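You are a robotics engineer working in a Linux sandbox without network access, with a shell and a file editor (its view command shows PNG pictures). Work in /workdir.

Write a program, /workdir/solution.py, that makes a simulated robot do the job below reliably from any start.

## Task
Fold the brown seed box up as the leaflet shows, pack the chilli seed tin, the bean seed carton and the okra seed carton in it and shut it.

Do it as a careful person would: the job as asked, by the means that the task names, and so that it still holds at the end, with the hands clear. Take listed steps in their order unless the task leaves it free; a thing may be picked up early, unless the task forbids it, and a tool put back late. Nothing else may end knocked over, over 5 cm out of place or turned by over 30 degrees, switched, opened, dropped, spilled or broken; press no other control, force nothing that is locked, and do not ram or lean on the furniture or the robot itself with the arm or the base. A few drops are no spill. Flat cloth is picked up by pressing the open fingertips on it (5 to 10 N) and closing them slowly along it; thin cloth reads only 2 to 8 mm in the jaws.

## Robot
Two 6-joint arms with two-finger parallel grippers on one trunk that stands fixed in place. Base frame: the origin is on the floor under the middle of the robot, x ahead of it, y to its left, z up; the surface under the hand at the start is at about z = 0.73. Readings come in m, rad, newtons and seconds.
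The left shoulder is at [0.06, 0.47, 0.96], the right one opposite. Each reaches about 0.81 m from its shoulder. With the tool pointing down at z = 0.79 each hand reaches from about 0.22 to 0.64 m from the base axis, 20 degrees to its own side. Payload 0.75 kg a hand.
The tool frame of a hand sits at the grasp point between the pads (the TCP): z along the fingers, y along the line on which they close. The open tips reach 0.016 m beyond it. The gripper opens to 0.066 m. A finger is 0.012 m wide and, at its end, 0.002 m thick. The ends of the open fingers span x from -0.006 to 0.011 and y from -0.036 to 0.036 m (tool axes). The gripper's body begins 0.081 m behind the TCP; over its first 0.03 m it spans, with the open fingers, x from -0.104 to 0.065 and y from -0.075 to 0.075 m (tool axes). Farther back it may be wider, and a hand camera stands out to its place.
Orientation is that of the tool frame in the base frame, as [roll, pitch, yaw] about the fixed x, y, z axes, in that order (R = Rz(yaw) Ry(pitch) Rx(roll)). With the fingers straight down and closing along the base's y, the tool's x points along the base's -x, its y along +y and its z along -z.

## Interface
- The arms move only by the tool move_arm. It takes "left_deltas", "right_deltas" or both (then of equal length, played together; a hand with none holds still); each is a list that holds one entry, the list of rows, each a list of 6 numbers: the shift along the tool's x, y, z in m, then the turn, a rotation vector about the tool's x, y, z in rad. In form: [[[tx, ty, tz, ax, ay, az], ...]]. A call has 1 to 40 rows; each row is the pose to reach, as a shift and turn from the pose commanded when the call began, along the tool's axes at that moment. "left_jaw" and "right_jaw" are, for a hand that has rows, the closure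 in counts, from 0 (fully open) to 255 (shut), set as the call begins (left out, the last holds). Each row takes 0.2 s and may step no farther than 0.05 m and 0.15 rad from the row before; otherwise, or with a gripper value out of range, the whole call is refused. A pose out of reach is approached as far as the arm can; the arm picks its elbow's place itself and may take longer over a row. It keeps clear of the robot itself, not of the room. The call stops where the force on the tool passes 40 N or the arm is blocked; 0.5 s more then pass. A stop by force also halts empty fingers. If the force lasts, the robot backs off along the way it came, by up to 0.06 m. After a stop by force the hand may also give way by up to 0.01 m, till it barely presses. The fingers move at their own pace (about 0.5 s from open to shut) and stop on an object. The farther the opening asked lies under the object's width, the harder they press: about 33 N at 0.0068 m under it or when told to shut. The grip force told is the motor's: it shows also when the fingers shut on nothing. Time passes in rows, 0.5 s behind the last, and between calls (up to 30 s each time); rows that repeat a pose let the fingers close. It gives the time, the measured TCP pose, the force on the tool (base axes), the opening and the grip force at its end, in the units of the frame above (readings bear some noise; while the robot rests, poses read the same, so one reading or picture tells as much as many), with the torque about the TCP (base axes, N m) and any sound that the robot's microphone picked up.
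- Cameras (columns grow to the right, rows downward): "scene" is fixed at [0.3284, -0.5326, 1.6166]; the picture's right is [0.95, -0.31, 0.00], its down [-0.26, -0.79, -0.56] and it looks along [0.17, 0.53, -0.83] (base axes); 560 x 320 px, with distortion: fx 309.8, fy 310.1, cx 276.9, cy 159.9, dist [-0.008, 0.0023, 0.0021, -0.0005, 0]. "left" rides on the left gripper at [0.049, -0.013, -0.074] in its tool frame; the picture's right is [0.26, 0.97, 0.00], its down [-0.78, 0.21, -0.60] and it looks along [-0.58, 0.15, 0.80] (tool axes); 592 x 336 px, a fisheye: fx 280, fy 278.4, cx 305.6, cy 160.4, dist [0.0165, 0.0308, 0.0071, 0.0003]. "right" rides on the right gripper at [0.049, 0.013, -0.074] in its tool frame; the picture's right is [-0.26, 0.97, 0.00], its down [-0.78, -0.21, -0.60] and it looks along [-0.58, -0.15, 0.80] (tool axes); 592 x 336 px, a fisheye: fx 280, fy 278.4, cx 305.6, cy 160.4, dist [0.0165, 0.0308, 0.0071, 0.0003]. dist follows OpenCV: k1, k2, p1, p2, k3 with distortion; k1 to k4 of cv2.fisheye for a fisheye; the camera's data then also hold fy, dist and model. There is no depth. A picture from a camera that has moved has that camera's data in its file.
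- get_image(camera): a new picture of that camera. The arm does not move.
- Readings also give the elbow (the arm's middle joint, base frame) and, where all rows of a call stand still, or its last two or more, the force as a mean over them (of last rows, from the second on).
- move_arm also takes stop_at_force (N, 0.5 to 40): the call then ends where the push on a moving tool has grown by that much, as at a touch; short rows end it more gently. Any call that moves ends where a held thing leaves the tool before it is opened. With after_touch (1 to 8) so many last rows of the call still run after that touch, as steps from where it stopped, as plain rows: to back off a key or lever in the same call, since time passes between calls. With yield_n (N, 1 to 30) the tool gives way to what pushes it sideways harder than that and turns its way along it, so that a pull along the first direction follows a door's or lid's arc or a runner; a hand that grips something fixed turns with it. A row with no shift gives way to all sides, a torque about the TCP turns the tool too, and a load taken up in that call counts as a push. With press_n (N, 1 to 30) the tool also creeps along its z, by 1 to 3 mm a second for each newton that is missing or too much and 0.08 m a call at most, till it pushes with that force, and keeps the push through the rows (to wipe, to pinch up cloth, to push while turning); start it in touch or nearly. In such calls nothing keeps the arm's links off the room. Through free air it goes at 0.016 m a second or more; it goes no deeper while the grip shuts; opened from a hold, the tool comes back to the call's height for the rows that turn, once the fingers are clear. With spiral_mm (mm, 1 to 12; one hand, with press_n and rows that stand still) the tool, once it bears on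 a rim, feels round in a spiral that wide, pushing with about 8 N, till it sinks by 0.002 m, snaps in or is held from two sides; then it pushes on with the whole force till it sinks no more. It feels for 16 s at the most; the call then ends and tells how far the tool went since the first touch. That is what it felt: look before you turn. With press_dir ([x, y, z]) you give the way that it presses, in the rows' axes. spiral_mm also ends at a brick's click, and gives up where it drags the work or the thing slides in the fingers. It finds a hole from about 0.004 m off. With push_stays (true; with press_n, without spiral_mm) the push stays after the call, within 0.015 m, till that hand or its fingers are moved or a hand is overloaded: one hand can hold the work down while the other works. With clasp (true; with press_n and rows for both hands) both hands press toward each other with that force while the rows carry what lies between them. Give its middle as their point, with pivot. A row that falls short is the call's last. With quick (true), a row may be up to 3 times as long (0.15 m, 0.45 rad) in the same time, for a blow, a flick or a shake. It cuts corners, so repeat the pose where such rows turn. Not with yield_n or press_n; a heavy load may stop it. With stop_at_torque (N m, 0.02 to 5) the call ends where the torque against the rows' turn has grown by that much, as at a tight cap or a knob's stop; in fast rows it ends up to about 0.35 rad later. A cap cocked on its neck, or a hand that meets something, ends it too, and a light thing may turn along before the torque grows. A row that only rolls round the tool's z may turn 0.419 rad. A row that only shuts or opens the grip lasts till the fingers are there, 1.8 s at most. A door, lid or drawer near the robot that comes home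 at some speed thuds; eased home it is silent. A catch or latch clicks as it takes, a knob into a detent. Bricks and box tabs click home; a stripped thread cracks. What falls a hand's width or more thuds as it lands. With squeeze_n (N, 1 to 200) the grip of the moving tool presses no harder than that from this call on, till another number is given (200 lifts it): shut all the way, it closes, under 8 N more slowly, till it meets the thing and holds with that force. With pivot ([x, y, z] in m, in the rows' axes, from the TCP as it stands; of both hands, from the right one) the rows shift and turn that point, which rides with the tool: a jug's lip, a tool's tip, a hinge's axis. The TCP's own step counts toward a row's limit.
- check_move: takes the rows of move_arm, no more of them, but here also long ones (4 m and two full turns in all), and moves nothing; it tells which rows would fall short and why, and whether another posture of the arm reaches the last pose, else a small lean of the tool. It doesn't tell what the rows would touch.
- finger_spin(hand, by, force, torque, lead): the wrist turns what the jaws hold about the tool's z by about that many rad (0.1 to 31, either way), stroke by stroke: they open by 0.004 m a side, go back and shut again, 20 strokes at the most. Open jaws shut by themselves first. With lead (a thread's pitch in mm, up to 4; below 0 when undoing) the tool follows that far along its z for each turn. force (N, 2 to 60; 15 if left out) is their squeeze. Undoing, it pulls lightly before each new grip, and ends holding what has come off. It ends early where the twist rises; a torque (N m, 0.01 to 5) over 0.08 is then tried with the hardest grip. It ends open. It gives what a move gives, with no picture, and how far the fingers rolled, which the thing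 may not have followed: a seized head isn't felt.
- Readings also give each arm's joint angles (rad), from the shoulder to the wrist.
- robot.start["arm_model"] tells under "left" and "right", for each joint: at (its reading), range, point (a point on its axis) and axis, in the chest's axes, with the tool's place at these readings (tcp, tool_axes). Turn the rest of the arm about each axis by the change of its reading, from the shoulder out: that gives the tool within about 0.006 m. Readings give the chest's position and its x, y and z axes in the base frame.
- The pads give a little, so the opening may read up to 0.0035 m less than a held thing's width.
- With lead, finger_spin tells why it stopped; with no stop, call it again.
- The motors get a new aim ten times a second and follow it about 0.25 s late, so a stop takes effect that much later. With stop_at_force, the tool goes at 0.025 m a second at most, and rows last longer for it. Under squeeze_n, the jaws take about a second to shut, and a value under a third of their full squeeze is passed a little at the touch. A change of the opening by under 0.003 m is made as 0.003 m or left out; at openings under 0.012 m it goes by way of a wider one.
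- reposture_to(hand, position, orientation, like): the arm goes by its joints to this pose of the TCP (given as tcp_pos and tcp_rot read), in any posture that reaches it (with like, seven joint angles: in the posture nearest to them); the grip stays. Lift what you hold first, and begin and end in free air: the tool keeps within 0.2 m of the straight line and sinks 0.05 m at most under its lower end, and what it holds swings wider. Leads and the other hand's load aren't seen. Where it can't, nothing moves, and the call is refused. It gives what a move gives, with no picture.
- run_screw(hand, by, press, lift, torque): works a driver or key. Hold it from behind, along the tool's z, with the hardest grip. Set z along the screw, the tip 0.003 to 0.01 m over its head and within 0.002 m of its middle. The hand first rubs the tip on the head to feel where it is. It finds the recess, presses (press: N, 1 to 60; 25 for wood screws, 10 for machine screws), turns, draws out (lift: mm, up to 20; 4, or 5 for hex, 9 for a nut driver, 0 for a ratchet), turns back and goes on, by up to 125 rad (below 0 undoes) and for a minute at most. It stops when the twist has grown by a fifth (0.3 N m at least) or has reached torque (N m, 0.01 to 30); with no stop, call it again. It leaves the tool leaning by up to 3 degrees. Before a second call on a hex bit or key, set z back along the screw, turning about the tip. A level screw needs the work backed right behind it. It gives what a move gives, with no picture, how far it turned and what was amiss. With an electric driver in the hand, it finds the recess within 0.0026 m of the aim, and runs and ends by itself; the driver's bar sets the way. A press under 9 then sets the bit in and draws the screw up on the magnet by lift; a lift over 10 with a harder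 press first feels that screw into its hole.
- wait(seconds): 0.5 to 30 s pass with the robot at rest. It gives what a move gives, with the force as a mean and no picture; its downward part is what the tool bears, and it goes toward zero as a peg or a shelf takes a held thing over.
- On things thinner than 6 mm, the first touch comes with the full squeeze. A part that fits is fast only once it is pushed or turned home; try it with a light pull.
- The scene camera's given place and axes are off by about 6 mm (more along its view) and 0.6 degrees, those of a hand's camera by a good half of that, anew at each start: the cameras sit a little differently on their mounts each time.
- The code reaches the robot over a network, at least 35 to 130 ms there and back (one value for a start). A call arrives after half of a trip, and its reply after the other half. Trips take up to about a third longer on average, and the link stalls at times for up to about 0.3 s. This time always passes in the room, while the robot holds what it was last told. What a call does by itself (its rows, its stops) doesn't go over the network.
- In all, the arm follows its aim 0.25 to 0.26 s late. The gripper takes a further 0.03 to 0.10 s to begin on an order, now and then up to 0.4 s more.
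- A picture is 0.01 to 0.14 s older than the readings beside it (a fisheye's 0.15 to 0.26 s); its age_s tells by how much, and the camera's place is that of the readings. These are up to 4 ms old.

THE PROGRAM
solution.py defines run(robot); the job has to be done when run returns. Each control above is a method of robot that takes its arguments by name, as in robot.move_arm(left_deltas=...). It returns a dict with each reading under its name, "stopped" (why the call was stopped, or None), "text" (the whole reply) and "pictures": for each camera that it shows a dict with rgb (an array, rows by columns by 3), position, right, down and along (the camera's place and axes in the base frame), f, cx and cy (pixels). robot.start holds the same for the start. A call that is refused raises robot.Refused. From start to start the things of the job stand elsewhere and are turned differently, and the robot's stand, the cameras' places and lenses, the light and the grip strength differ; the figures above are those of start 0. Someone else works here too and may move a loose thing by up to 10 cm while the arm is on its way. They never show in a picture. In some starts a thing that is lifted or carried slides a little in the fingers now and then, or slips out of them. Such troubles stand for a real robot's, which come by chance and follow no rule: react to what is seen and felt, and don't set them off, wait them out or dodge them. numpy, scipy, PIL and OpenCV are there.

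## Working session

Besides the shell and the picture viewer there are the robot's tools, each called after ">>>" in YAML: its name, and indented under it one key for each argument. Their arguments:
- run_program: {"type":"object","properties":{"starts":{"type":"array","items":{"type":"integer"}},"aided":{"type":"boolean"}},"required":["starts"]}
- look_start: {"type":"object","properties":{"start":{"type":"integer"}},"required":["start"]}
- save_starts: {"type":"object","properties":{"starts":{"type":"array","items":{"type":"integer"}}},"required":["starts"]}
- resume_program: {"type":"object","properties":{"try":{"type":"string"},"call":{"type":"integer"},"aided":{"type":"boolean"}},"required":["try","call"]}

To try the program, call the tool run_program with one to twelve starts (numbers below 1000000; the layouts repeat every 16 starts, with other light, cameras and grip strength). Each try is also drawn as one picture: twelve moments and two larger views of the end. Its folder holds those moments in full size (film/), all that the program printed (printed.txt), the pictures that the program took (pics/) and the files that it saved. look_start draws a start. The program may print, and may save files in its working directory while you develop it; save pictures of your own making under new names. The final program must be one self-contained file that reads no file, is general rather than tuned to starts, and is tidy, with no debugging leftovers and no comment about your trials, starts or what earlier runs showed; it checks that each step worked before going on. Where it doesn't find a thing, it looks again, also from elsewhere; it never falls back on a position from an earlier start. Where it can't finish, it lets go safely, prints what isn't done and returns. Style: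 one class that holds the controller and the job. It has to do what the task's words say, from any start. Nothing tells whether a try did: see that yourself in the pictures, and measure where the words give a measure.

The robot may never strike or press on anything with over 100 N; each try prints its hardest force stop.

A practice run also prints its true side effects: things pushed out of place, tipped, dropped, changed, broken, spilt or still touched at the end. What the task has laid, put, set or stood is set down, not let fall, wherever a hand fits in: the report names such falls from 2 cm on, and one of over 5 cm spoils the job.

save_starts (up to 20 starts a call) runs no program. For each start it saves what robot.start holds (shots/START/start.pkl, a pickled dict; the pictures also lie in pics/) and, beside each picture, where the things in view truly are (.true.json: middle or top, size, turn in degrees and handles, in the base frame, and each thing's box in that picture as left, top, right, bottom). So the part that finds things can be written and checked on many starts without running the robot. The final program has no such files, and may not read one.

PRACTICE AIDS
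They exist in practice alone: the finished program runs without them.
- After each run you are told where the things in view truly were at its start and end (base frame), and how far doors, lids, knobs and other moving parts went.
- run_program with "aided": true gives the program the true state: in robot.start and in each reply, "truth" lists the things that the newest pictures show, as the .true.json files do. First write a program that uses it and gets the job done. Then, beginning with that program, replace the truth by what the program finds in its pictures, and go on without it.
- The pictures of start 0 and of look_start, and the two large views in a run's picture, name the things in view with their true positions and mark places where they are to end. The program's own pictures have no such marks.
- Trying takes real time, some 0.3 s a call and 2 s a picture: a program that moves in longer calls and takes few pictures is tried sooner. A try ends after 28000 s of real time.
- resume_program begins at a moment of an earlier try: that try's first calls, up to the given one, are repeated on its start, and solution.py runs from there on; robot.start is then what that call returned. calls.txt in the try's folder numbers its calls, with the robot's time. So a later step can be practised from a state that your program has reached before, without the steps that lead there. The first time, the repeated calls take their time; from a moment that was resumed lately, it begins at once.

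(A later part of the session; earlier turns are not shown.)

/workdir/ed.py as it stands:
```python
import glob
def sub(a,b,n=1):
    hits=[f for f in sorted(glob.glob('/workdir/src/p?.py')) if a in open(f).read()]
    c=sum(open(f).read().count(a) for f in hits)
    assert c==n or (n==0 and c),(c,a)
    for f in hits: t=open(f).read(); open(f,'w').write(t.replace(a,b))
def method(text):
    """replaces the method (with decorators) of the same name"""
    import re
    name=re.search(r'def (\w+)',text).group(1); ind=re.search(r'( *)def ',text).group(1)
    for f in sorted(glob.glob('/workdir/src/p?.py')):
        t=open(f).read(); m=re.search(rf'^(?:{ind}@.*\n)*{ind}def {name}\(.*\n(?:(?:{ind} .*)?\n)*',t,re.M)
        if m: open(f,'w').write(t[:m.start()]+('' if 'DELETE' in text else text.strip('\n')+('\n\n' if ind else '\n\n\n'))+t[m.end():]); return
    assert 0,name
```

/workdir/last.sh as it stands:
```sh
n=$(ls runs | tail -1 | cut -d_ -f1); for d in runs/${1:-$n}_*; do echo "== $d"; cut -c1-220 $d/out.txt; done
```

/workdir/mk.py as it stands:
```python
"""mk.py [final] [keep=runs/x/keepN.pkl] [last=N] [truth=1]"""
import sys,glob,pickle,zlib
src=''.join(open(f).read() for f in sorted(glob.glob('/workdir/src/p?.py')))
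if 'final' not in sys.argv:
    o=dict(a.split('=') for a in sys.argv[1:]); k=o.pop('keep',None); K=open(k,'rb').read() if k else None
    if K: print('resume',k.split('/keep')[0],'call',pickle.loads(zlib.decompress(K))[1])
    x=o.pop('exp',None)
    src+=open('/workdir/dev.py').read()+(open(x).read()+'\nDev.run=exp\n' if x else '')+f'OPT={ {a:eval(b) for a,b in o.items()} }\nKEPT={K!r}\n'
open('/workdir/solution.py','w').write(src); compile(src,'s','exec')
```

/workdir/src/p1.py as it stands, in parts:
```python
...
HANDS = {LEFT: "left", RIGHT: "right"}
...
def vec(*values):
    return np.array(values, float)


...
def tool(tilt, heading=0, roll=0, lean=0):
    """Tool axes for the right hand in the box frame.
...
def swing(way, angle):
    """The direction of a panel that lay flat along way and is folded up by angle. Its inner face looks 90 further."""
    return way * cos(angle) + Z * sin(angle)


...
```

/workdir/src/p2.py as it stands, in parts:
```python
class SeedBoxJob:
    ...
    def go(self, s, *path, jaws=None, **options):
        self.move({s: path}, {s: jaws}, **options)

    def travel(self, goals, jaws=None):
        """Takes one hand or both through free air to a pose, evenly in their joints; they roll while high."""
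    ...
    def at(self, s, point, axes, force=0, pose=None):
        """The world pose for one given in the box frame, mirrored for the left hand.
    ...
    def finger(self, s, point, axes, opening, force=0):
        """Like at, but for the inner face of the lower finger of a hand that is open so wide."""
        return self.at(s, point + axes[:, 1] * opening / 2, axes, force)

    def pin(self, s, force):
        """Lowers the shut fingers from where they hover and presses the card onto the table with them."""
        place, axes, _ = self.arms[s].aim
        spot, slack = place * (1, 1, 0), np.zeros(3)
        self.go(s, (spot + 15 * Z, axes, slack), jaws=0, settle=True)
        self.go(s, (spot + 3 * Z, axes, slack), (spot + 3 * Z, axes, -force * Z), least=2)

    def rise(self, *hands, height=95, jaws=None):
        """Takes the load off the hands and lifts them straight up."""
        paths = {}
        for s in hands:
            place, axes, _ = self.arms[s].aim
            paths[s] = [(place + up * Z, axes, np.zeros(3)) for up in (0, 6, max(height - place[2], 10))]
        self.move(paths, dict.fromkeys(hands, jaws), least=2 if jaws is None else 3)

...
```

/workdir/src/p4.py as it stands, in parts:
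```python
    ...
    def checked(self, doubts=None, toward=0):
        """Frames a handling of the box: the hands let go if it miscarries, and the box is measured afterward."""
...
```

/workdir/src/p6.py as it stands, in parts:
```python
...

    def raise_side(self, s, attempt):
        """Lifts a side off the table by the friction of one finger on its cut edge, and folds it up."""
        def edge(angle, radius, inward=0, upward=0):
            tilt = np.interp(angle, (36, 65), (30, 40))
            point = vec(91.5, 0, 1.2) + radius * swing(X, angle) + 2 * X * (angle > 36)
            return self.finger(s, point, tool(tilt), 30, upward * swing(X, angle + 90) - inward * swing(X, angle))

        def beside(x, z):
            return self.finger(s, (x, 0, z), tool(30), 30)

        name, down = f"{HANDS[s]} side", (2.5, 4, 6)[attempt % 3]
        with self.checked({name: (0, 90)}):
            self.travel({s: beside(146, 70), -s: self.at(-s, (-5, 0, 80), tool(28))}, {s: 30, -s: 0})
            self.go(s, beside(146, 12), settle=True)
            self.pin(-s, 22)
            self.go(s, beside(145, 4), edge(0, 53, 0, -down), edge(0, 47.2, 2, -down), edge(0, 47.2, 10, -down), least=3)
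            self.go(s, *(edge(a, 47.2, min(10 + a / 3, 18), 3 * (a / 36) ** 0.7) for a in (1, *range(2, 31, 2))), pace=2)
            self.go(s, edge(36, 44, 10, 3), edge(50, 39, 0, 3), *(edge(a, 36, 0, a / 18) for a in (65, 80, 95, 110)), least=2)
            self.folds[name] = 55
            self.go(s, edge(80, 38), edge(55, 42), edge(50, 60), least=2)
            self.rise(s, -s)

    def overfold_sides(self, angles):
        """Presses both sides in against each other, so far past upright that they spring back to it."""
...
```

```bash
cd /workdir && sh last.sh
```

```text
== runs/062_start208
-1 30 14 2
   in -0.0 [-1.3 -0.2 -0.1] [14. -7.  5.] [ 1.  3. 26.] 31.3 box [-1. -1.]
   14 0.0 [-20.5  -6.7  14.5] [-3. 11. -8.] [ 1.  3. 22.] 29.9 box [-1. -1.]
-1 30 20 2
   in -0.0 [-0.7  0.1 -0.2] [21. -6.  7.] [-9.  1. 24.] 32.2 box [-2. -0.]
   14 0.0 [-26.7  -9.   15.9] [-3.  9. -9.] [-9. -1. 23.] 29.9 box [-1. -1.]
-1 30 26 2
   in 0.3 [-1.2 -0.7  0.1] [24.  0.  3.] [-21.  -2.  23.] 32.8 box [-3. -1.]
   14 15.0 [-0.8 -5.5  2. ] [16. 11. -6.] [-19.  -2.  22.] 32.2 box [-11.  -2.]
-1 15 14 2
   in 1.2 [-1.  -1.5 -2. ] [15. -8.  9.] [-15.  -2.  25.] 31.9 box [-2. -0.]
   14 12.3 [-0.5 -1.4 -1.7] [ 10.   9. -10.] [-14.  -1.  27.] 31.9 box [-3.  0.]
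-1 15 20 2
   in 0.9 [-0.5 -1.1 -1.7] [21. -7. 10.] [-13.  -0.  25.] 32.5 box [-2. -0.]
   14 11.0 [-0.9 -0.6 -1.5] [17.  6. -9.] [-13.   2.  28.] 32.8 box [-2. -0.]
-1 30 20 6
   in 2.6 [-1.5  0.1 -1.8] [20. -4.  2.] [-18.  -0.  30.] 32.5 box [-1. -1.]
   14 19.1 [-2.2 -0.2 -1.7] [15. 13. -8.] [-17.  -1.  29.] 32.5 box [-1. -1.]
-1 15 20 6
   in 11.5 [-4.5 -1.4 -9.9] [20. -7.  8.] [-11.   0.  28.] 32.8 box [-2. -0.]
   14 47.3 [-17.8  -0.1  -8.1] [ 4.  6. -7.] [-13.  -0.  26.] 31.3 box [-2. -0.]
  look0 q0.97 #123 [373.9  38.7 251.2] err [-4.1 -0.3  0.2] iw=2(0) ls=17(21) lbe=2(0)
1 30 14 2
   in 0.0 [0.3 1.  0.4] [28. -4. 15.] [-2. 10. 23.] 32.2 box [-1. -0.]
   14 8.7 [0.1 1.3 2. ] [ 9.  1. -9.] [-5.  6. 23.] 32.2 box [-3. -0.]
1 30 20 2
   in 1.1 [ 0.1  0.9 -0. ] [27. -2.  9.] [-8.  5. 19.] 32.2 box [-3. -0.]
   14 14.9 [0.2 1.5 0.2] [ 9.  1. -8.] [-11.   3.  23.] 32.2 box [-6. -0.]
1 30 26 2
   in 1.9 [-0.2  1.   2.2] [25. -3.  8.] [-10.   7.  18.] 32.5 box [-8. -1.]
   14 19.6 [0.6 2.  2.6] [ 8.  0. -6.] [-10.   4.  19.] 32.2 box [-15.  -1.]
1 15 14 2
   in 3.3 [-0.9 -0.1 -2.8] [31. -6. 14.] [-9. -1. 27.] 33.9 box [-2.  0.]
   14 14.2 [-0.9  0.7 -3.1] [20. -2. -9.] [-9. -3. 26.] 32.8 box [-7.  2.]
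1 15 20 2
  NOTE #165 ['stopped in row 4 (right hand): the force on the tool passed its limit at 43 N (the readings are from after the stop); the commanded pose is now the measured one']
a move was cut short: stopped in row 4 (right hand): the force on the tool passed its limit at 43 N (the readings are from after the stop); the commanded pose is now the measured one
1 30 20 6
   in 5.8 [-2.  -0.3 -4. ] [29. -6. 13.] [-11.  -2.  21.] 32.5 box [-1. -0.]
   14 33.3 [-10.5   1.5  -4.7] [  0.   1. -11.] [-10.  -2.  22.] 30.4 box [-1. -0.]
1 15 20 6
   in 13.9 [-5.   2.3 -8.5] [31. -4.  7.] [-13.  -2.  22.] 32.8 box [-6. -0.]
   14 51.5 [-14.1   2.1  -4.1] [ 3.  1. -8.] [-11.  -3.  22.] 30.7 box [-6. -0.]
  look1 q0.88 #187 [391.7  76.9 252.5] err [-4.3  0.9 -0.5] ls=19(20) lbe=0(0) rs=11(22)! rfe=2(0) rbe=4(0)
END 187 330.2 ls=20 rs=22
```

```bash
cd /workdir && python3 - <<'EOF'
from ed import *
method('''
    def raise_side(self, s, attempt):
        """Lifts a side off the table by the friction of one finger on its cut edge, and folds it up."""
        def edge(angle, radius, inward=0, upward=0):
            point = vec(91.5, 0, 0.5) + radius * swing(X, angle) + 2 * X * (angle > 36)
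            return self.finger(s, point, tool(np.interp(angle, (10, 60), (10, 40))), 30,
                               upward * swing(X, angle + 90) - inward * swing(X, angle))

        def beside(height):
            return self.finger(s, (146, 0, height), tool(10), 30)

        name, down, grip = f"{HANDS[s]} side", (4, 6, 3)[attempt % 3], min(14 + 2 * attempt, 19)
        with self.checked({name: (0, 90)}):
            self.travel({s: beside(70), -s: self.at(-s, (10, 0, 80), tool(26))}, {s: 30, -s: 0})
            self.go(s, beside(12), settle=True)
            self.pin(-s, 22)
            self.go(s, beside(4), edge(0, 53, 0, -down), edge(0, 47, 2, -down), edge(0, 47, grip, -down / 2), least=3)
            self.go(s, *(edge(a, 47, grip, 3 * (a / 36) ** 0.7) for a in (1, *range(2, 21, 2))), pace=3)
            self.go(s, edge(28, 46, grip * 0.7, 3), edge(36, 43, 4, 3), edge(50, 38, 0, 3),
                    *(edge(a, 36, 0, a / 18) for a in (65, 80, 95, 110)), edge(80, 38), edge(55, 42), edge(50, 60), least=3)
            self.folds[name] = 55
            self.rise(s, -s)
''')
EOF
python3 dry.py 14 last=3;  python3 mk.py last=4 truth=1
```

```text
LAYOUT 14
    [357.65 -17.05 -88.37] 0
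   slid [ 385.   50. -108.] goal [ 385.   50. -108.] clear [25. 25.] 25.0
```

>>> run_program:
  starts: [208,231,243,262]
  aided: true

```text
start 208: the program ran to its end; ended at 554 s after 227 calls; force stops 1, the hardest at 40 N; side effects: none; picture: runs/063_start208/film.png
truly, at the start (base frame, m): brown seed box middle [0.479, 0.034, 0.731], turned 168.0 degrees; chilli seed tin middle [0.459, 0.316, 0.74], turned -100.0 degrees; brown seed box inside top [0.479, 0.033, 0.733], turned 168.0 degrees; bean seed carton middle [0.403, -0.334, 0.74], turned -70.0 degrees; okra seed carton middle [0.498, -0.309, 0.74], turned -76.0 degrees; brown seed box right front ear middle [0.387, 0.154, 0.731], turned to -0.0 degrees (shut 90.0, open 0.0); brown seed box right side middle [0.366, 0.059, 0.731], turned to 0.0 degrees (shut 90.0, open 0.0); brown seed box wall top middle [0.505, 0.155, 0.731], turned to -0.0 degrees (shut 90.0, open 0.0); brown seed box front wall middle [0.499, 0.128, 0.731], turned to -0.0 degrees (shut 90.0, open 0.0); brown seed box inner wall middle [0.511, 0.181, 0.731], turned to 0.0 degrees (shut 90.0, open 0.0); brown seed box right lid wing middle [0.337, -0.128, 0.731], turned to 0.0 degrees (shut 90.0, open 0.0); brown seed box lid middle [0.44, -0.148, 0.731], turned to -0.0 degrees (shut 90.0, open 0.0); brown seed box lid flap middle [0.422, -0.232, 0.731], turned to -0.0 degrees (shut 90.0, open 0.0); brown seed box back wall middle [0.459, -0.059, 0.731], turned to -0.0 degrees (shut 90.0, open 0.0); brown seed box right back ear middle [0.346, -0.034, 0.731], turned to 0.0 degrees (shut 90.0, open 0.0); brown seed box left lid wing middle [0.542, -0.173, 0.731], turned to 0.0 degrees (shut 90.0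, open 0.0)
truly, at the end (base frame, m): brown seed box middle [0.43, 0.112, 0.732], turned -105.0 degrees; chilli seed tin middle [0.459, 0.316, 0.74], turned -100.0 degrees; brown seed box inside top [0.432, 0.111, 0.733], turned -105.0 degrees; bean seed carton middle [0.403, -0.334, 0.74], turned -70.0 degrees; okra seed carton middle [0.498, -0.309, 0.74], turned -76.0 degrees; brown seed box right side middle [0.406, 0.022, 0.756], turned to 87.1 degrees (shut 90.0, open 0.0); brown seed box left side middle [0.454, 0.201, 0.756], turned to 87.6 degrees (shut 90.0, open 0.0); brown seed box right back ear middle [0.494, -0.011, 0.755], turned to -18.9 degrees (shut 90.0, open 0.0); brown seed box left back ear middle [0.546, 0.192, 0.755], turned to -33.4 degrees (shut 90.0, open 0.0); brown seed box left front ear middle [0.368, 0.24, 0.755], turned to -32.7 degrees (shut 90.0, open 0.0); brown seed box right front ear middle [0.311, 0.039, 0.755], turned to -17.1 degrees (shut 90.0, open 0.0); brown seed box back wall middle [0.523, 0.087, 0.732], turned to -0.0 degrees (shut 90.0, open 0.0); brown seed box front wall middle [0.338, 0.136, 0.732], turned to 0.1 degrees (shut 90.0, open 0.0); brown seed box wall top middle [0.311, 0.143, 0.732], turned to 0.0 degrees (shut 90.0, open 0.0); brown seed box right lid wing middle [0.586, -0.039, 0.732], turned to 0.2 degrees (shut 90.0, open 0.0); brown seed box left lid wing middle [0.64, 0.164, 0.732], turned to 0.1 degrees (shut 90.0, open 0.0)
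truly, parts that move: brown seed box right front ear turns from 90 (shut) to 0 (open) degrees: -0 at the start, -41.9 to 0.1 on the way, -17.1 at the end; brown seed box right side turns from 90 (shut) to 0 (open) degrees: 0 at the start, 0 to 151.9 on the way, 87.1 at the end; brown seed box wall top turns from 90 (shut) to 0 (open) degrees: -0 at the start, -0 to -0 on the way, 0 at the end; brown seed box front wall turns from 90 (shut) to 0 (open) degrees: -0 at the start, -0 to 0.3 on the way, 0.1 at the end; brown seed box inner wall turns from 90 (shut) to 0 (open) degrees: 0 at the start, 0 to 0 on the way, -0 at the end; brown seed box right lid wing turns from 90 (shut) to 0 (open) degrees: 0 at the start, 0 to 0.2 on the way, 0.2 at the end; brown seed box lid turns from 90 (shut) to 0 (open) degrees: -0 at the start, -0.1 to 0.1 on the way, 0 at the end; brown seed box lid flap turns from 90 (shut) to 0 (open) degrees: -0 at the start, -0 to 0.1 on the way, 0.1 at the end

start 231: the program ran to its end; ended at 601 s after 223 calls; force stops 0; side effects: none; picture: runs/063_start231/film.png
truly, at the start (base frame, m): brown seed box middle [0.357, 0.065, 0.731], turned -161.0 degrees; chilli seed tin middle [0.34, 0.349, 0.74], turned -95.0 degrees; brown seed box inside top [0.357, 0.064, 0.733], turned -161.0 degrees; bean seed carton middle [0.326, -0.299, 0.74], turned -108.0 degrees; okra seed carton middle [0.411, -0.292, 0.74], turned -90.0 degrees; brown seed box front wall middle [0.325, 0.156, 0.731], turned to -0.0 degrees (shut 90.0, open 0.0); brown seed box wall top middle [0.316, 0.182, 0.731], turned to -0.0 degrees (shut 90.0, open 0.0); brown seed box inner wall middle [0.308, 0.207, 0.731], turned to 0.0 degrees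 (shut 90.0, open 0.0); brown seed box right front ear middle [0.216, 0.12, 0.731], turned to -0.0 degrees (shut 90.0, open 0.0); brown seed box left front ear middle [0.434, 0.195, 0.731], turned to -0.0 degrees (shut 90.0, open 0.0); brown seed box right side middle [0.247, 0.027, 0.731], turned to 0.0 degrees (shut 90.0, open 0.0); brown seed box left side middle [0.466, 0.103, 0.731], turned to 0.0 degrees (shut 90.0, open 0.0); brown seed box back wall middle [0.388, -0.025, 0.731], turned to -0.0 degrees (shut 90.0, open 0.0); brown seed box right lid wing middle [0.319, -0.148, 0.731], turned to 0.0 degrees (shut 90.0, open 0.0); brown seed box right back ear middle [0.279, -0.062, 0.731], turned to 0.0 degrees (shut 90.0, open 0.0); brown seed box left back ear middle [0.497, 0.013, 0.731], turned to 0.0 degrees (shut 90.0, open 0.0)
truly, at the end (base frame, m): brown seed box middle [0.424, 0.077, 0.732], turned -114.0 degrees; chilli seed tin middle [0.34, 0.349, 0.74], turned -95.0 degrees; brown seed box inside top [0.426, 0.076, 0.733], turned -114.0 degrees; bean seed carton middle [0.326, -0.299, 0.74], turned -108.0 degrees; okra seed carton middle [0.411, -0.292, 0.74], turned -90.0 degrees; brown seed box right side middle [0.386, -0.008, 0.756], turned to 86.8 degrees (shut 90.0, open 0.0); brown seed box left side middle [0.462, 0.161, 0.756], turned to 87.8 degrees (shut 90.0, open 0.0); brown seed box right back ear middle [0.47, -0.051, 0.755], turned to -11.2 degrees (shut 90.0, open 0.0); brown seed box left front ear middle [0.377, 0.208, 0.755], turned to -16.1 degrees (shut 90.0, open 0.0); brown seed box right front ear middle [0.335, 0.047, 0.757], turned to 89.0 degrees (shut 90.0, open 0.0); brown seed box left back ear middle [0.551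, 0.13, 0.755], turned to -16.3 degrees (shut 90.0, open 0.0); brown seed box back wall middle [0.511, 0.038, 0.732], turned to -0.0 degrees (shut 90.0, open 0.0); brown seed box front wall middle [0.337, 0.116, 0.732], turned to -0.0 degrees (shut 90.0, open 0.0); brown seed box wall top middle [0.312, 0.127, 0.732], turned to 0.2 degrees (shut 90.0, open 0.0); brown seed box right lid wing middle [0.554, -0.096, 0.732], turned to 0.7 degrees (shut 90.0, open 0.0); brown seed box inner wall middle [0.287, 0.138, 0.732], turned to -0.0 degrees (shut 90.0, open 0.0)
truly, parts that move: brown seed box front wall turns from 90 (shut) to 0 (open) degrees: -0 at the start, -0 to 0.2 on the way, -0 at the end; brown seed box wall top turns from 90 (shut) to 0 (open) degrees: -0 at the start, -0 to 0.2 on the way, 0.2 at the end; brown seed box inner wall turns from 90 (shut) to 0 (open) degrees: 0 at the start, 0 to 0 on the way, -0 at the end; brown seed box right front ear turns from 90 (shut) to 0 (open) degrees: -0 at the start, -27.4 to 153.7 on the way, 89 at the end; brown seed box left front ear turns from 90 (shut) to 0 (open) degrees: -0 at the start, -40 to -0 on the way, -16.1 at the end; brown seed box right side turns from 90 (shut) to 0 (open) degrees: 0 at the start, 0 to 147.8 on the way, 86.8 at the end; brown seed box left side turns from 90 (shut) to 0 (open) degrees: 0 at the start, 0 to 151.8 on the way, 87.8 at the end; brown seed box back wall turns from 90 (shut) to 0 (open) degrees: -0 at the start, -0 to 0.2 on the way, -0 at the end

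start 243: the program ran to its end; ended at 282 s after 124 calls; force stops 3, the hardest at 40 N; side effects: none; picture: runs/063_start243/film.png
truly, at the start (base frame, m): brown seed box middle [0.348, 0.059, 0.731], turned -46.0 degrees; chilli seed tin middle [0.335, 0.298, 0.74], turned -112.0 degrees; brown seed box inside top [0.349, 0.06, 0.733], turned -46.0 degrees; bean seed carton middle [0.29, -0.266, 0.74], turned -103.0 degrees; okra seed carton middle [0.384, -0.312, 0.74], turned -104.0 degrees; brown seed box back wall middle [0.416, 0.126, 0.731], turned to -0.0 degrees (shut 90.0, open 0.0); brown seed box lid middle [0.481, 0.189, 0.731], turned to -0.0 degrees (shut 90.0, open 0.0); brown seed box left back ear middle [0.336, 0.208, 0.731], turned to 0.0 degrees (shut 90.0, open 0.0); brown seed box right back ear middle [0.496, 0.042, 0.731], turned to 0.0 degrees (shut 90.0, open 0.0); brown seed box left side middle [0.267, 0.142, 0.731], turned to 0.0 degrees (shut 90.0, open 0.0); brown seed box left lid wing middle [0.41, 0.266, 0.731], turned to 0.0 degrees (shut 90.0, open 0.0); brown seed box right side middle [0.428, -0.024, 0.731], turned to 0.0 degrees (shut 90.0, open 0.0); brown seed box right lid wing middle [0.557, 0.115, 0.731], turned to 0.0 degrees (shut 90.0, open 0.0); brown seed box front wall middle [0.279, -0.008, 0.731], turned to -0.0 degrees (shut 90.0, open 0.0); brown seed box lid flap middle [0.543, 0.249, 0.731], turned to -0.0 degrees (shut 90.0, open 0.0); brown seed box right front ear middle [0.358, -0.092, 0.731], turned to -0.0 degrees (shut 90.0, open 0.0)
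truly, at the end (base frame, m): brown seed box middle [0.438, 0.158, 0.732], turned -125.0 degrees; chilli seed tin middle [0.361, 0.346, 0.74], turned -94.0 degrees; brown seed box inside top [0.44, 0.157, 0.733], turned -125.0 degrees; bean seed carton middle [0.29, -0.266, 0.74], turned -103.0 degrees; okra seed carton middle [0.384, -0.312, 0.74], turned -104.0 degrees; brown seed box left side middle [0.492, 0.236, 0.755], turned to 82.8 degrees (shut 90.0, open 0.0); brown seed box left front ear middle [0.412, 0.292, 0.755], turned to -0.9 degrees (shut 90.0, open 0.0); brown seed box right back ear middle [0.463, 0.027, 0.755], turned to 0.1 degrees (shut 90.0, open 0.0); brown seed box right side middle [0.385, 0.081, 0.756], turned to 84.1 degrees (shut 90.0, open 0.0); brown seed box front wall middle [0.359, 0.213, 0.732], turned to -0.0 degrees (shut 90.0, open 0.0); brown seed box left back ear middle [0.57, 0.182, 0.755], turned to -0.9 degrees (shut 90.0, open 0.0); brown seed box wall top middle [0.337, 0.228, 0.731], turned to 0.0 degrees (shut 90.0, open 0.0); brown seed box right front ear middle [0.304, 0.136, 0.755], turned to -0.0 degrees (shut 90.0, open 0.0); brown seed box inner wall middle [0.315, 0.244, 0.732], turned to 0.0 degrees (shut 90.0, open 0.0); brown seed box right lid wing middle [0.534, -0.036, 0.732], turned to 0.0 degrees (shut 90.0, open 0.0); brown seed box back wall middle [0.517, 0.104, 0.731], turned to 0.0 degrees (shut 90.0, open 0.0)
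truly, parts that move: brown seed box back wall turns from 90 (shut) to 0 (open) degrees: -0 at the start, -0 to -0 on the way, 0 at the end; brown seed box lid turns from 90 (shut) to 0 (open) degrees: -0 at the start, -0 to -0 on the way, -0 at the end; brown seed box left back ear turns from 90 (shut) to 0 (open) degrees: 0 at the start, -11.5 to 0.1 on the way, -0.9 at the end; brown seed box right back ear turns from 90 (shut) to 0 (open) degrees: 0 at the start, -12.2 to 0.3 on the way, 0.1 at the end; brown seed box left side turns from 90 (shut) to 0 (open) degrees: 0 at the start, 0 to 141.6 on the way, 82.8 at the end; brown seed box left lid wing turns from 90 (shut) to 0 (open) degrees: 0 at the start, 0 to 0.1 on the way, 0.1 at the end; brown seed box right side turns from 90 (shut) to 0 (open) degrees: 0 at the start, 0 to 141.6 on the way, 84.1 at the end; brown seed box right lid wing turns from 90 (shut) to 0 (open) degrees: 0 at the start, 0 to 0 on the way, 0 at the end

start 262: the program ran to its end; ended at 370 s after 153 calls; force stops 2, the hardest at 40 N; side effects: none; picture: runs/063_start262/film.png
truly, at the start (base frame, m): brown seed box middle [0.451, 0.059, 0.731], turned -164.0 degrees; chilli seed tin middle [0.521, 0.326, 0.74], turned -115.0 degrees; brown seed box inside top [0.452, 0.057, 0.733], turned -164.0 degrees; bean seed carton middle [0.461, -0.313, 0.74], turned -104.0 degrees; okra seed carton middle [0.557, -0.276, 0.74], turned -87.0 degrees; brown seed box right front ear middle [0.313, 0.12, 0.731], turned to -0.0 degrees (shut 90.0, open 0.0); brown seed box right lid wing middle [0.404, -0.152, 0.731], turned to 0.0 degrees (shut 90.0, open 0.0); brown seed box right back ear middle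 [0.368, -0.065, 0.731], turned to 0.0 degrees (shut 90.0, open 0.0); brown seed box wall top middle [0.417, 0.177, 0.731], turned to -0.0 degrees (shut 90.0, open 0.0); brown seed box inner wall middle [0.409, 0.203, 0.731], turned to 0.0 degrees (shut 90.0, open 0.0); brown seed box front wall middle [0.425, 0.151, 0.731], turned to -0.0 degrees (shut 90.0, open 0.0); brown seed box right side middle [0.341, 0.026, 0.731], turned to 0.0 degrees (shut 90.0, open 0.0); brown seed box lid middle [0.504, -0.12, 0.731], turned to -0.0 degrees (shut 90.0, open 0.0); brown seed box back wall middle [0.478, -0.033, 0.731], turned to -0.0 degrees (shut 90.0, open 0.0); brown seed box lid flap middle [0.528, -0.202, 0.731], turned to -0.0 degrees (shut 90.0, open 0.0); brown seed box left front ear middle [0.535, 0.185, 0.731], turned to -0.0 degrees (shut 90.0, open 0.0)
truly, at the end (base frame, m): brown seed box middle [0.457, 0.159, 0.732], turned -120.0 degrees; chilli seed tin middle [0.521, 0.326, 0.74], turned -115.0 degrees; brown seed box inside top [0.458, 0.159, 0.733], turned -120.0 degrees; bean seed carton middle [0.461, -0.313, 0.74], turned -104.0 degrees; okra seed carton middle [0.557, -0.276, 0.74], turned -87.0 degrees; brown seed box right side middle [0.409, 0.078, 0.756], turned to 84.0 degrees (shut 90.0, open 0.0); brown seed box left side middle [0.505, 0.241, 0.756], turned to 83.8 degrees (shut 90.0, open 0.0); brown seed box left back ear middle [0.587, 0.194, 0.755], turned to -3.2 degrees (shut 90.0, open 0.0); brown seed box right back ear middle [0.491, 0.03, 0.755], turned to 0.3 degrees (shut 90.0, open 0.0); brown seed box right front ear middle [0.325, 0.128, 0.755], turned to 0.3 degrees (shut 90.0, open 0.0); brown seed box left front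 ear middle [0.421, 0.291, 0.755], turned to -2.7 degrees (shut 90.0, open 0.0); brown seed box back wall middle [0.54, 0.111, 0.732], turned to -0.0 degrees (shut 90.0, open 0.0); brown seed box front wall middle [0.374, 0.208, 0.732], turned to 0.0 degrees (shut 90.0, open 0.0); brown seed box left lid wing middle [0.673, 0.154, 0.732], turned to 0.1 degrees (shut 90.0, open 0.0); brown seed box right lid wing middle [0.567, -0.027, 0.732], turned to 0.2 degrees (shut 90.0, open 0.0); brown seed box wall top middle [0.351, 0.222, 0.732], turned to -0.1 degrees (shut 90.0, open 0.0)
truly, parts that move: brown seed box right front ear turns from 90 (shut) to 0 (open) degrees: -0 at the start, -12.7 to 0.4 on the way, 0.3 at the end; brown seed box right lid wing turns from 90 (shut) to 0 (open) degrees: 0 at the start, 0 to 0.2 on the way, 0.2 at the end; brown seed box right back ear turns from 90 (shut) to 0 (open) degrees: 0 at the start, -12.9 to 0.5 on the way, 0.3 at the end; brown seed box wall top turns from 90 (shut) to 0 (open) degrees: -0 at the start, -0.1 to -0 on the way, -0.1 at the end; brown seed box inner wall turns from 90 (shut) to 0 (open) degrees: 0 at the start, 0 to 0.1 on the way, 0.1 at the end; brown seed box front wall turns from 90 (shut) to 0 (open) degrees: -0 at the start, -0 to 0.3 on the way, 0 at the end; brown seed box right side turns from 90 (shut) to 0 (open) degrees: 0 at the start, 0 to 142.1 on the way, 84 at the end; brown seed box lid turns from 90 (shut) to 0 (open) degrees: -0 at the start, -0 to -0 on the way, 0 at the end
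```

```bash
cd /workdir && sh last.sh
```

```text
== runs/063_start208
STEP 0 find the things #0 t=0
  -> 0.9732988802756245 #18 [476.5  34.6 167.9] err [-2.5  0.6 -0.1]
STEP 1 lay the blank out #18 t=17
  look0 q0.99 #28 [405.4  69.9 219.5] err [-2.6  0.9  0.5] rs=-2(0) rfe=2
  look1 q0.99 #38 [384.1  55.6 250.9] err [-1.9 -0.4 -0.1] rfe=4(0)
STEP 2 measure the arms #38 t=68
  -> 0.9185779816513762 #56 [382.   55.5 250.9] err [-4.  -0.5 -0.1] rs=-0(-0) rfe=0(0)
STEP 3 fold the sides #56 t=90
  look2 q0.97 #67 [383.8  55.3 250.1] err [-3.2  0.3  0.1] iw=2(-0) ls=4(4)
  look3 q0.98 #78 [382.2  51.5 249.7] err [-2.8  0.5 -0.3] ls=47(48) lbe=2(0)
  NOTE #83 ['stopped in row 12 (left hand): the force on the tool passed its limit at 40 N (the readings are from after the stop); the commanded pose is now the measured one']
Letting go, as a move was cut short: stopped in row 12 (left hand): the force on the tool passed its limit at 40 N (the readings are from after the stop); the commanded pose is now the measured one.
  look4 q0.99 #88 [388.5  62.3 250.1] err [-3.5  0.3  0.1]
  look5 q1.00 #99 [394.8  67.3 250.6] err [-3.2 -0.7  0.6] rs=2(2)
  look6 q1.00 #110 [401.4  76.8 251.2] err [-3.6 -0.2  0.2] rs=7(8)
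  look7 q0.99 #121 [408.7  87.  252. ] err [-3.3 -1.   0. ] rs=11(12)
  look8 q1.00 #132 [415.4  95.9 252.6] err [-3.6 -0.1  0.6] rs=14(16)
  look9 q0.99 #143 [422.7 104.2 253. ] err [-3.3  0.2  0. ] rs=16(18)
  look10 q0.96 #154 [427.9 110.3 253.4] err [-3.1 -0.7  0.4] rs=43(44)
  look11 q0.91 #163 [427.5 107.3 253.4] err [-3.5 -0.7  0.4] ls=81(81) lbe=-0(-1) rs=83(84) rfe=-2(-1)
  look12 q0.71 #172 [427.4 108.3 253.1] err [-3.6  0.3  0.1] l=-2 ls=90(90) lfe=-2(-24)! lbe=-2(-24)! rs=87(88) rfe=-10(-10) rbe=-5(-11)!
  look13 q0.78 #181 [428.6 109.9 253.1] err [-2.4 -0.1  0.1] f=2 ls=93(94) lfe=-27(-33)! lbe=-31(-33) rs=90(90) rfe=-20(-19) rbe=-17(-19)
STEP 4 fold the ears #181 t=446
Letting go, as the right hand cannot reach [324.  78.  31.].
  look14 q0.81 #192 [429.  110.2 253.4] err [-3.   0.2  0.4] ls=88(88) lfe=-34(-33) rs=87(87) rbe=-18(-19)
Letting go, as the right hand cannot reach [326.  78.  31.].
  look15 q0.81 #203 [428.4 110.2 253.8] err [-2.6 -0.8 -0.2]
Letting go, as the right hand cannot reach [327.  78.  31.].
  look16 q0.81 #214 [427.4 111.2 254.7] err [-2.6  0.2 -0.3] rfe=-21(-17)
Letting go, as the right hand cannot reach [325.  76.  31.].
  look17 q0.81 #225 [427.4 111.3 255. ] err [-2.6 -0.7 -0. ]
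Gave up, as folding the right front ear did not work. Not done: fold the ears.
END 227 553.7 ls=88 lfe=-33 lbe=-33 rs=87 rfe=-17 rbe=-19
== runs/063_start231
STEP 0 find the things #0 t=0
  -> 0.8706800445930881 #18 [353.3  67.4 199.1] err [-3.7  2.4  0.1]
STEP 1 lay the blank out #18 t=17
  look0 q0.98 #28 [374.6  60.6 242.7] err [-2.4  2.6 -0.3] rbe=-2(0)
  look1 q0.99 #38 [385.3  49.3 250.9] err [-2.7  2.3 -0.1] rfe=2(0)
STEP 2 measure the arms #38 t=62
  -> 0.9407744874715261 #56 [384.5  51.2 251. ] err [-3.5  4.2 -0. ] rbe=-0(-0)
STEP 3 fold the sides #56 t=85
  look2 q0.97 #67 [385.4  50.7 250.6] err [-2.6  3.7 -0.4] iw=2(0) ls=3(4) rbe=-2(0)
  look3 q0.94 #78 [384.9  50.4 250. ] err [-3.1  4.4  0. ] ls=48(50) lfe=2(0)
  look4 q0.96 #89 [391.2  55.5 249.8] err [-2.8  4.5 -0.2] f=-2 lfe=-0(0) rfe=-0(0)
  look5 q0.93 #100 [398.1  65.4 248.8] err [-2.9  4.4 -0.2] f=-1 rs=3(4)
  look6 q0.95 #111 [406.4  74.9 247.8] err [-3.6  3.9 -0.2] rs=9(11)
  look7 q0.97 #122 [416.   82.  246.8] err [-3.   3.  -0.2] ls=47(49) lbe=2(0) rs=17(18) rfe=1(0)
  look8 q0.96 #133 [422.4  89.4 246.1] err [-3.6  3.4  0.1] rs=21(22)
  look9 q0.94 #144 [423.7  88.5 246.1] err [-3.3  3.5  0.1] rs=50(52) rbe=1(0)
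  look10 q0.90 #153 [421.4  84.7 245.8] err [-3.6  4.7 -0.2] l=-2 ls=81(81) lbe=-0(-0) rs=83(84) rfe=-3(-2) rbe=-2(-3)
  look11 q0.76 #162 [421.2  81.9 245.7] err [-3.8  3.9 -0.3] ls=88(89) lfe=-2(-16)! lbe=-4(-16)! rs=87(88) rfe=-12(-11) rbe=-9(-11)
STEP 4 fold the ears #162 t=391
Letting go, as the left hand cannot reach [541.  85.   3.].
  look12 q0.83 #171 [421.5  82.  245.7] err [-3.5  4.  -0.3] lfe=-18(-16) lbe=-16(-16)
  look13 q0.85 #185 [421.4  80.9 245.9] err [-2.6  3.9 -0.1] rfe=95(89)!
  NOTE #188 ['left hand out of reach, approached as far as the arm can: row 25 (row 25: joint 6 at its end (1 is at the shoulder); short by 0.004 m and 0.017 rad)']
Letting go, as a move was cut short: left hand out of reach, approached as far as the arm can: row 25 (row 25: joint 6 at its end (1 is at the shoulder); short by 0.004 m and 0.017 rad).
  look14 q0.82 #194 [421.3  80.8 246. ] err [-2.7  3.8 -0. ] lfe=-20(-16) rfe=91(89)
  NOTE #197 ['left hand out of reach, approached as far as the arm can: row 25 (row 25: joint 6 at its end (1 is at the shoulder); short by 0.005 m and 0.017 rad)']
Letting go, as a move was cut short: left hand out of reach, approached as far as the arm can: row 25 (row 25: joint 6 at its end (1 is at the shoulder); short by 0.005 m and 0.017 rad).
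  look15 q0.82 #203 [421.7  80.9 245.9] err [-2.3  3.9 -0.1] wt=2(0) lfe=-17(-16)
  NOTE #206 ['left hand out of reach, approached as far as the arm can: row 24 (row 24: joint 6 at its end (1 is at the shoulder); short by 0.004 m and 0.017 rad)']
Letting go, as a move was cut short: left hand out of reach, approached as far as the arm can: row 24 (row 24: joint 6 at its end (1 is at the shoulder); short by 0.004 m and 0.017 rad).
  look16 q0.84 #212 [421.3  81.  245.9] err [-2.7  4.  -0.1] lfe=-14(-16) rbe=-11(-11)
  NOTE #215 ['left hand out of reach, approached as far as the arm can: row 25 (row 25: joint 6 at its end (1 is at the shoulder); short by 0.004 m and 0.017 rad)']
Letting go, as a move was cut short: left hand out of reach, approached as far as the arm can: row 25 (row 25: joint 6 at its end (1 is at the shoulder); short by 0.004 m and 0.017 rad).
  look17 q0.82 #221 [421.   81.1 245.9] err [-3.   4.1 -0.1] lfe=-18(-16)
Gave up, as folding the left front ear did not work. Not done: fold the ears.
END 223 600.7 ls=88 lfe=-16 lbe=-16 rs=87 rfe=89 rbe=-11
== runs/063_start243
STEP 0 find the things #0 t=0
  -> 0.9978401727861771 #18 [342.4  56.2 313.9] err [-5.6 -2.8 -0.1]
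STEP 1 lay the blank out #18 t=18
  look0 q0.98 #28 [372.6  43.7 261.4] err [-4.4 -2.3 -0.6]
  look1 q0.97 #38 [386.5  49.6 252.5] err [-4.5 -1.4 -0.5] rfe=2(0)
STEP 2 measure the arms #38 t=64
  -> 0.9205448354143019 #56 [383.1  52.4 252.6] err [-7.9  1.4 -0.4] rfe=0(0)
STEP 3 fold the sides #56 t=86
  look2 q0.97 #67 [383.1  50.5 252.3] err [-6.9  1.5  0.3] iw=2(-0) ls=3(3) lbe=-2(0) rfe=2(0) rbe=-2(0)
  look3 q0.99 #78 [382.2  48.4 251.8] err [-6.8  1.4 -0.2] ls=47(47) lbe=1(0)
  look4 q0.97 #89 [386.2  52.4 252.6] err [-7.8  1.4 -0.4] rs=47(49) rbe=1(0)
  look5 q0.97 #98 [387.2  52.1 252.8] err [-7.8  1.1 -0.2] ls=82(83) rs=82(82) rfe=-1(-0) rw=-2(0)
  NOTE #101 ['stopped in row 18 (right hand): the force on the tool passed its limit at 40 N (the readings are from after the stop); the commanded pose is now the measured on']
Letting go, as a move was cut short: stopped in row 18 (right hand): the force on the tool passed its limit at 40 N (the readings are from after the stop); the commanded pose is now the measured one.
  look6 q0.96 #106 [404.3  91.1 247.1] err [-7.7  1.1  0.1] iw=1(-0)
  NOTE #109 ['stopped in row 18 (right hand): the force on the tool passed its limit at 40 N (the readings are from after the stop); the commanded pose is now the measured on']
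Letting go, as a move was cut short: stopped in row 18 (right hand): the force on the tool passed its limit at 40 N (the readings are from after the stop); the commanded pose is now the measured one.
  look7 q0.96 #114 [416.5 128.8 240.1] err [-7.5  1.8  0.1] lbe=-1(-1) rs=83(84)
  NOTE #117 ['stopped in row 18 (right hand): the force on the tool passed its limit at 40 N (the readings are from after the stop); the commanded pose is now the measured on']
Letting go, as a move was cut short: stopped in row 18 (right hand): the force on the tool passed its limit at 40 N (the readings are from after the stop); the commanded pose is now the measured one.
  look8 q0.95 #122 [429.9 159.6 235.2] err [-8.1  1.6  0.2]
Gave up, as setting the sides upright did not work. Not done: fold the sides, fold the ears.
END 124 281.6 ls=83 rs=84
== runs/063_start262
STEP 0 find the things #0 t=0
  -> 0.9955197132616488 #18 [449.7  60.3 196.3] err [-1.3  1.3  0.3]
STEP 1 lay the blank out #18 t=17
  look0 q0.98 #28 [400.6  73.6 242.1] err [-2.4  0.6  0.1] lbe=-2(0) rfe=2(0)
  look1 q0.98 #38 [385.   50.8 251.4] err [-1.   0.8 -0.6] rbe=-2(0)
STEP 2 measure the arms #38 t=65
  -> 0.92 #56 [382.8  52.6 251.5] err [-3.2  2.6 -0.5] lbe=0(0) rfe=0(0) rbe=0(0)
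STEP 3 fold the sides #56 t=88
  look2 q0.97 #67 [383.6  51.  250.8] err [-3.4  3.  -0.2] iw=2(0) ls=3(4)
  look3 q0.97 #78 [382.6  49.8 250.4] err [-3.4  2.8  0.4] ls=50(51)
  look4 q0.99 #89 [388.2  56.4 250.8] err [-2.8  2.4 -0.2] rs=3(5) rfe=2(0)
  look5 q1.00 #100 [395.3  66.8 251.5] err [-2.7  1.8  0.5] rs=10(11)
  look6 q1.00 #111 [402.2  76.9 252.3] err [-3.8  1.9  0.3] rs=15(16)
  look7 q0.98 #122 [405.6  81.6 252.5] err [-3.4  1.6 -0.5] rs=45(46)
  look8 q0.99 #131 [406.   82.7 252.2] err [-3.   2.7  0.2] iw=0(0) ls=83(84) lfe=-3(-2) lbe=-2(-3) rs=81(82) rfe=-1(-1)
  NOTE #134 ['stopped in row 18 (right hand): the force on the tool passed its limit at 40 N (the readings are from after the stop); the commanded pose is now the measured on']
Letting go, as a move was cut short: stopped in row 18 (right hand): the force on the tool passed its limit at 40 N (the readings are from after the stop); the commanded pose is now the measured one.
  look9 q0.97 #139 [427.2 124.3 245.7] err [-3.8  2.3 -0.3] l=-2 lfe=-1(-3) rs=84(84)
  NOTE #142 ['stopped in row 18 (right hand): the force on the tool passed its limit at 40 N (the readings are from after the stop); the commanded pose is now the measured on']
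Letting go, as a move was cut short: stopped in row 18 (right hand): the force on the tool passed its limit at 40 N (the readings are from after the stop); the commanded pose is now the measured one.
  look10 q0.98 #147 [452.8 161.5 239.5] err [-4.2  2.5 -0.5]
Letting go, as the right hand cannot reach [424. 110.  15.].
Gave up, as the right hand cannot reach [424.  39. 170.]. Not done: fold the sides, fold the ears.
END 153 370.0 ls=84 lfe=-3 lbe=-3 rs=84
```

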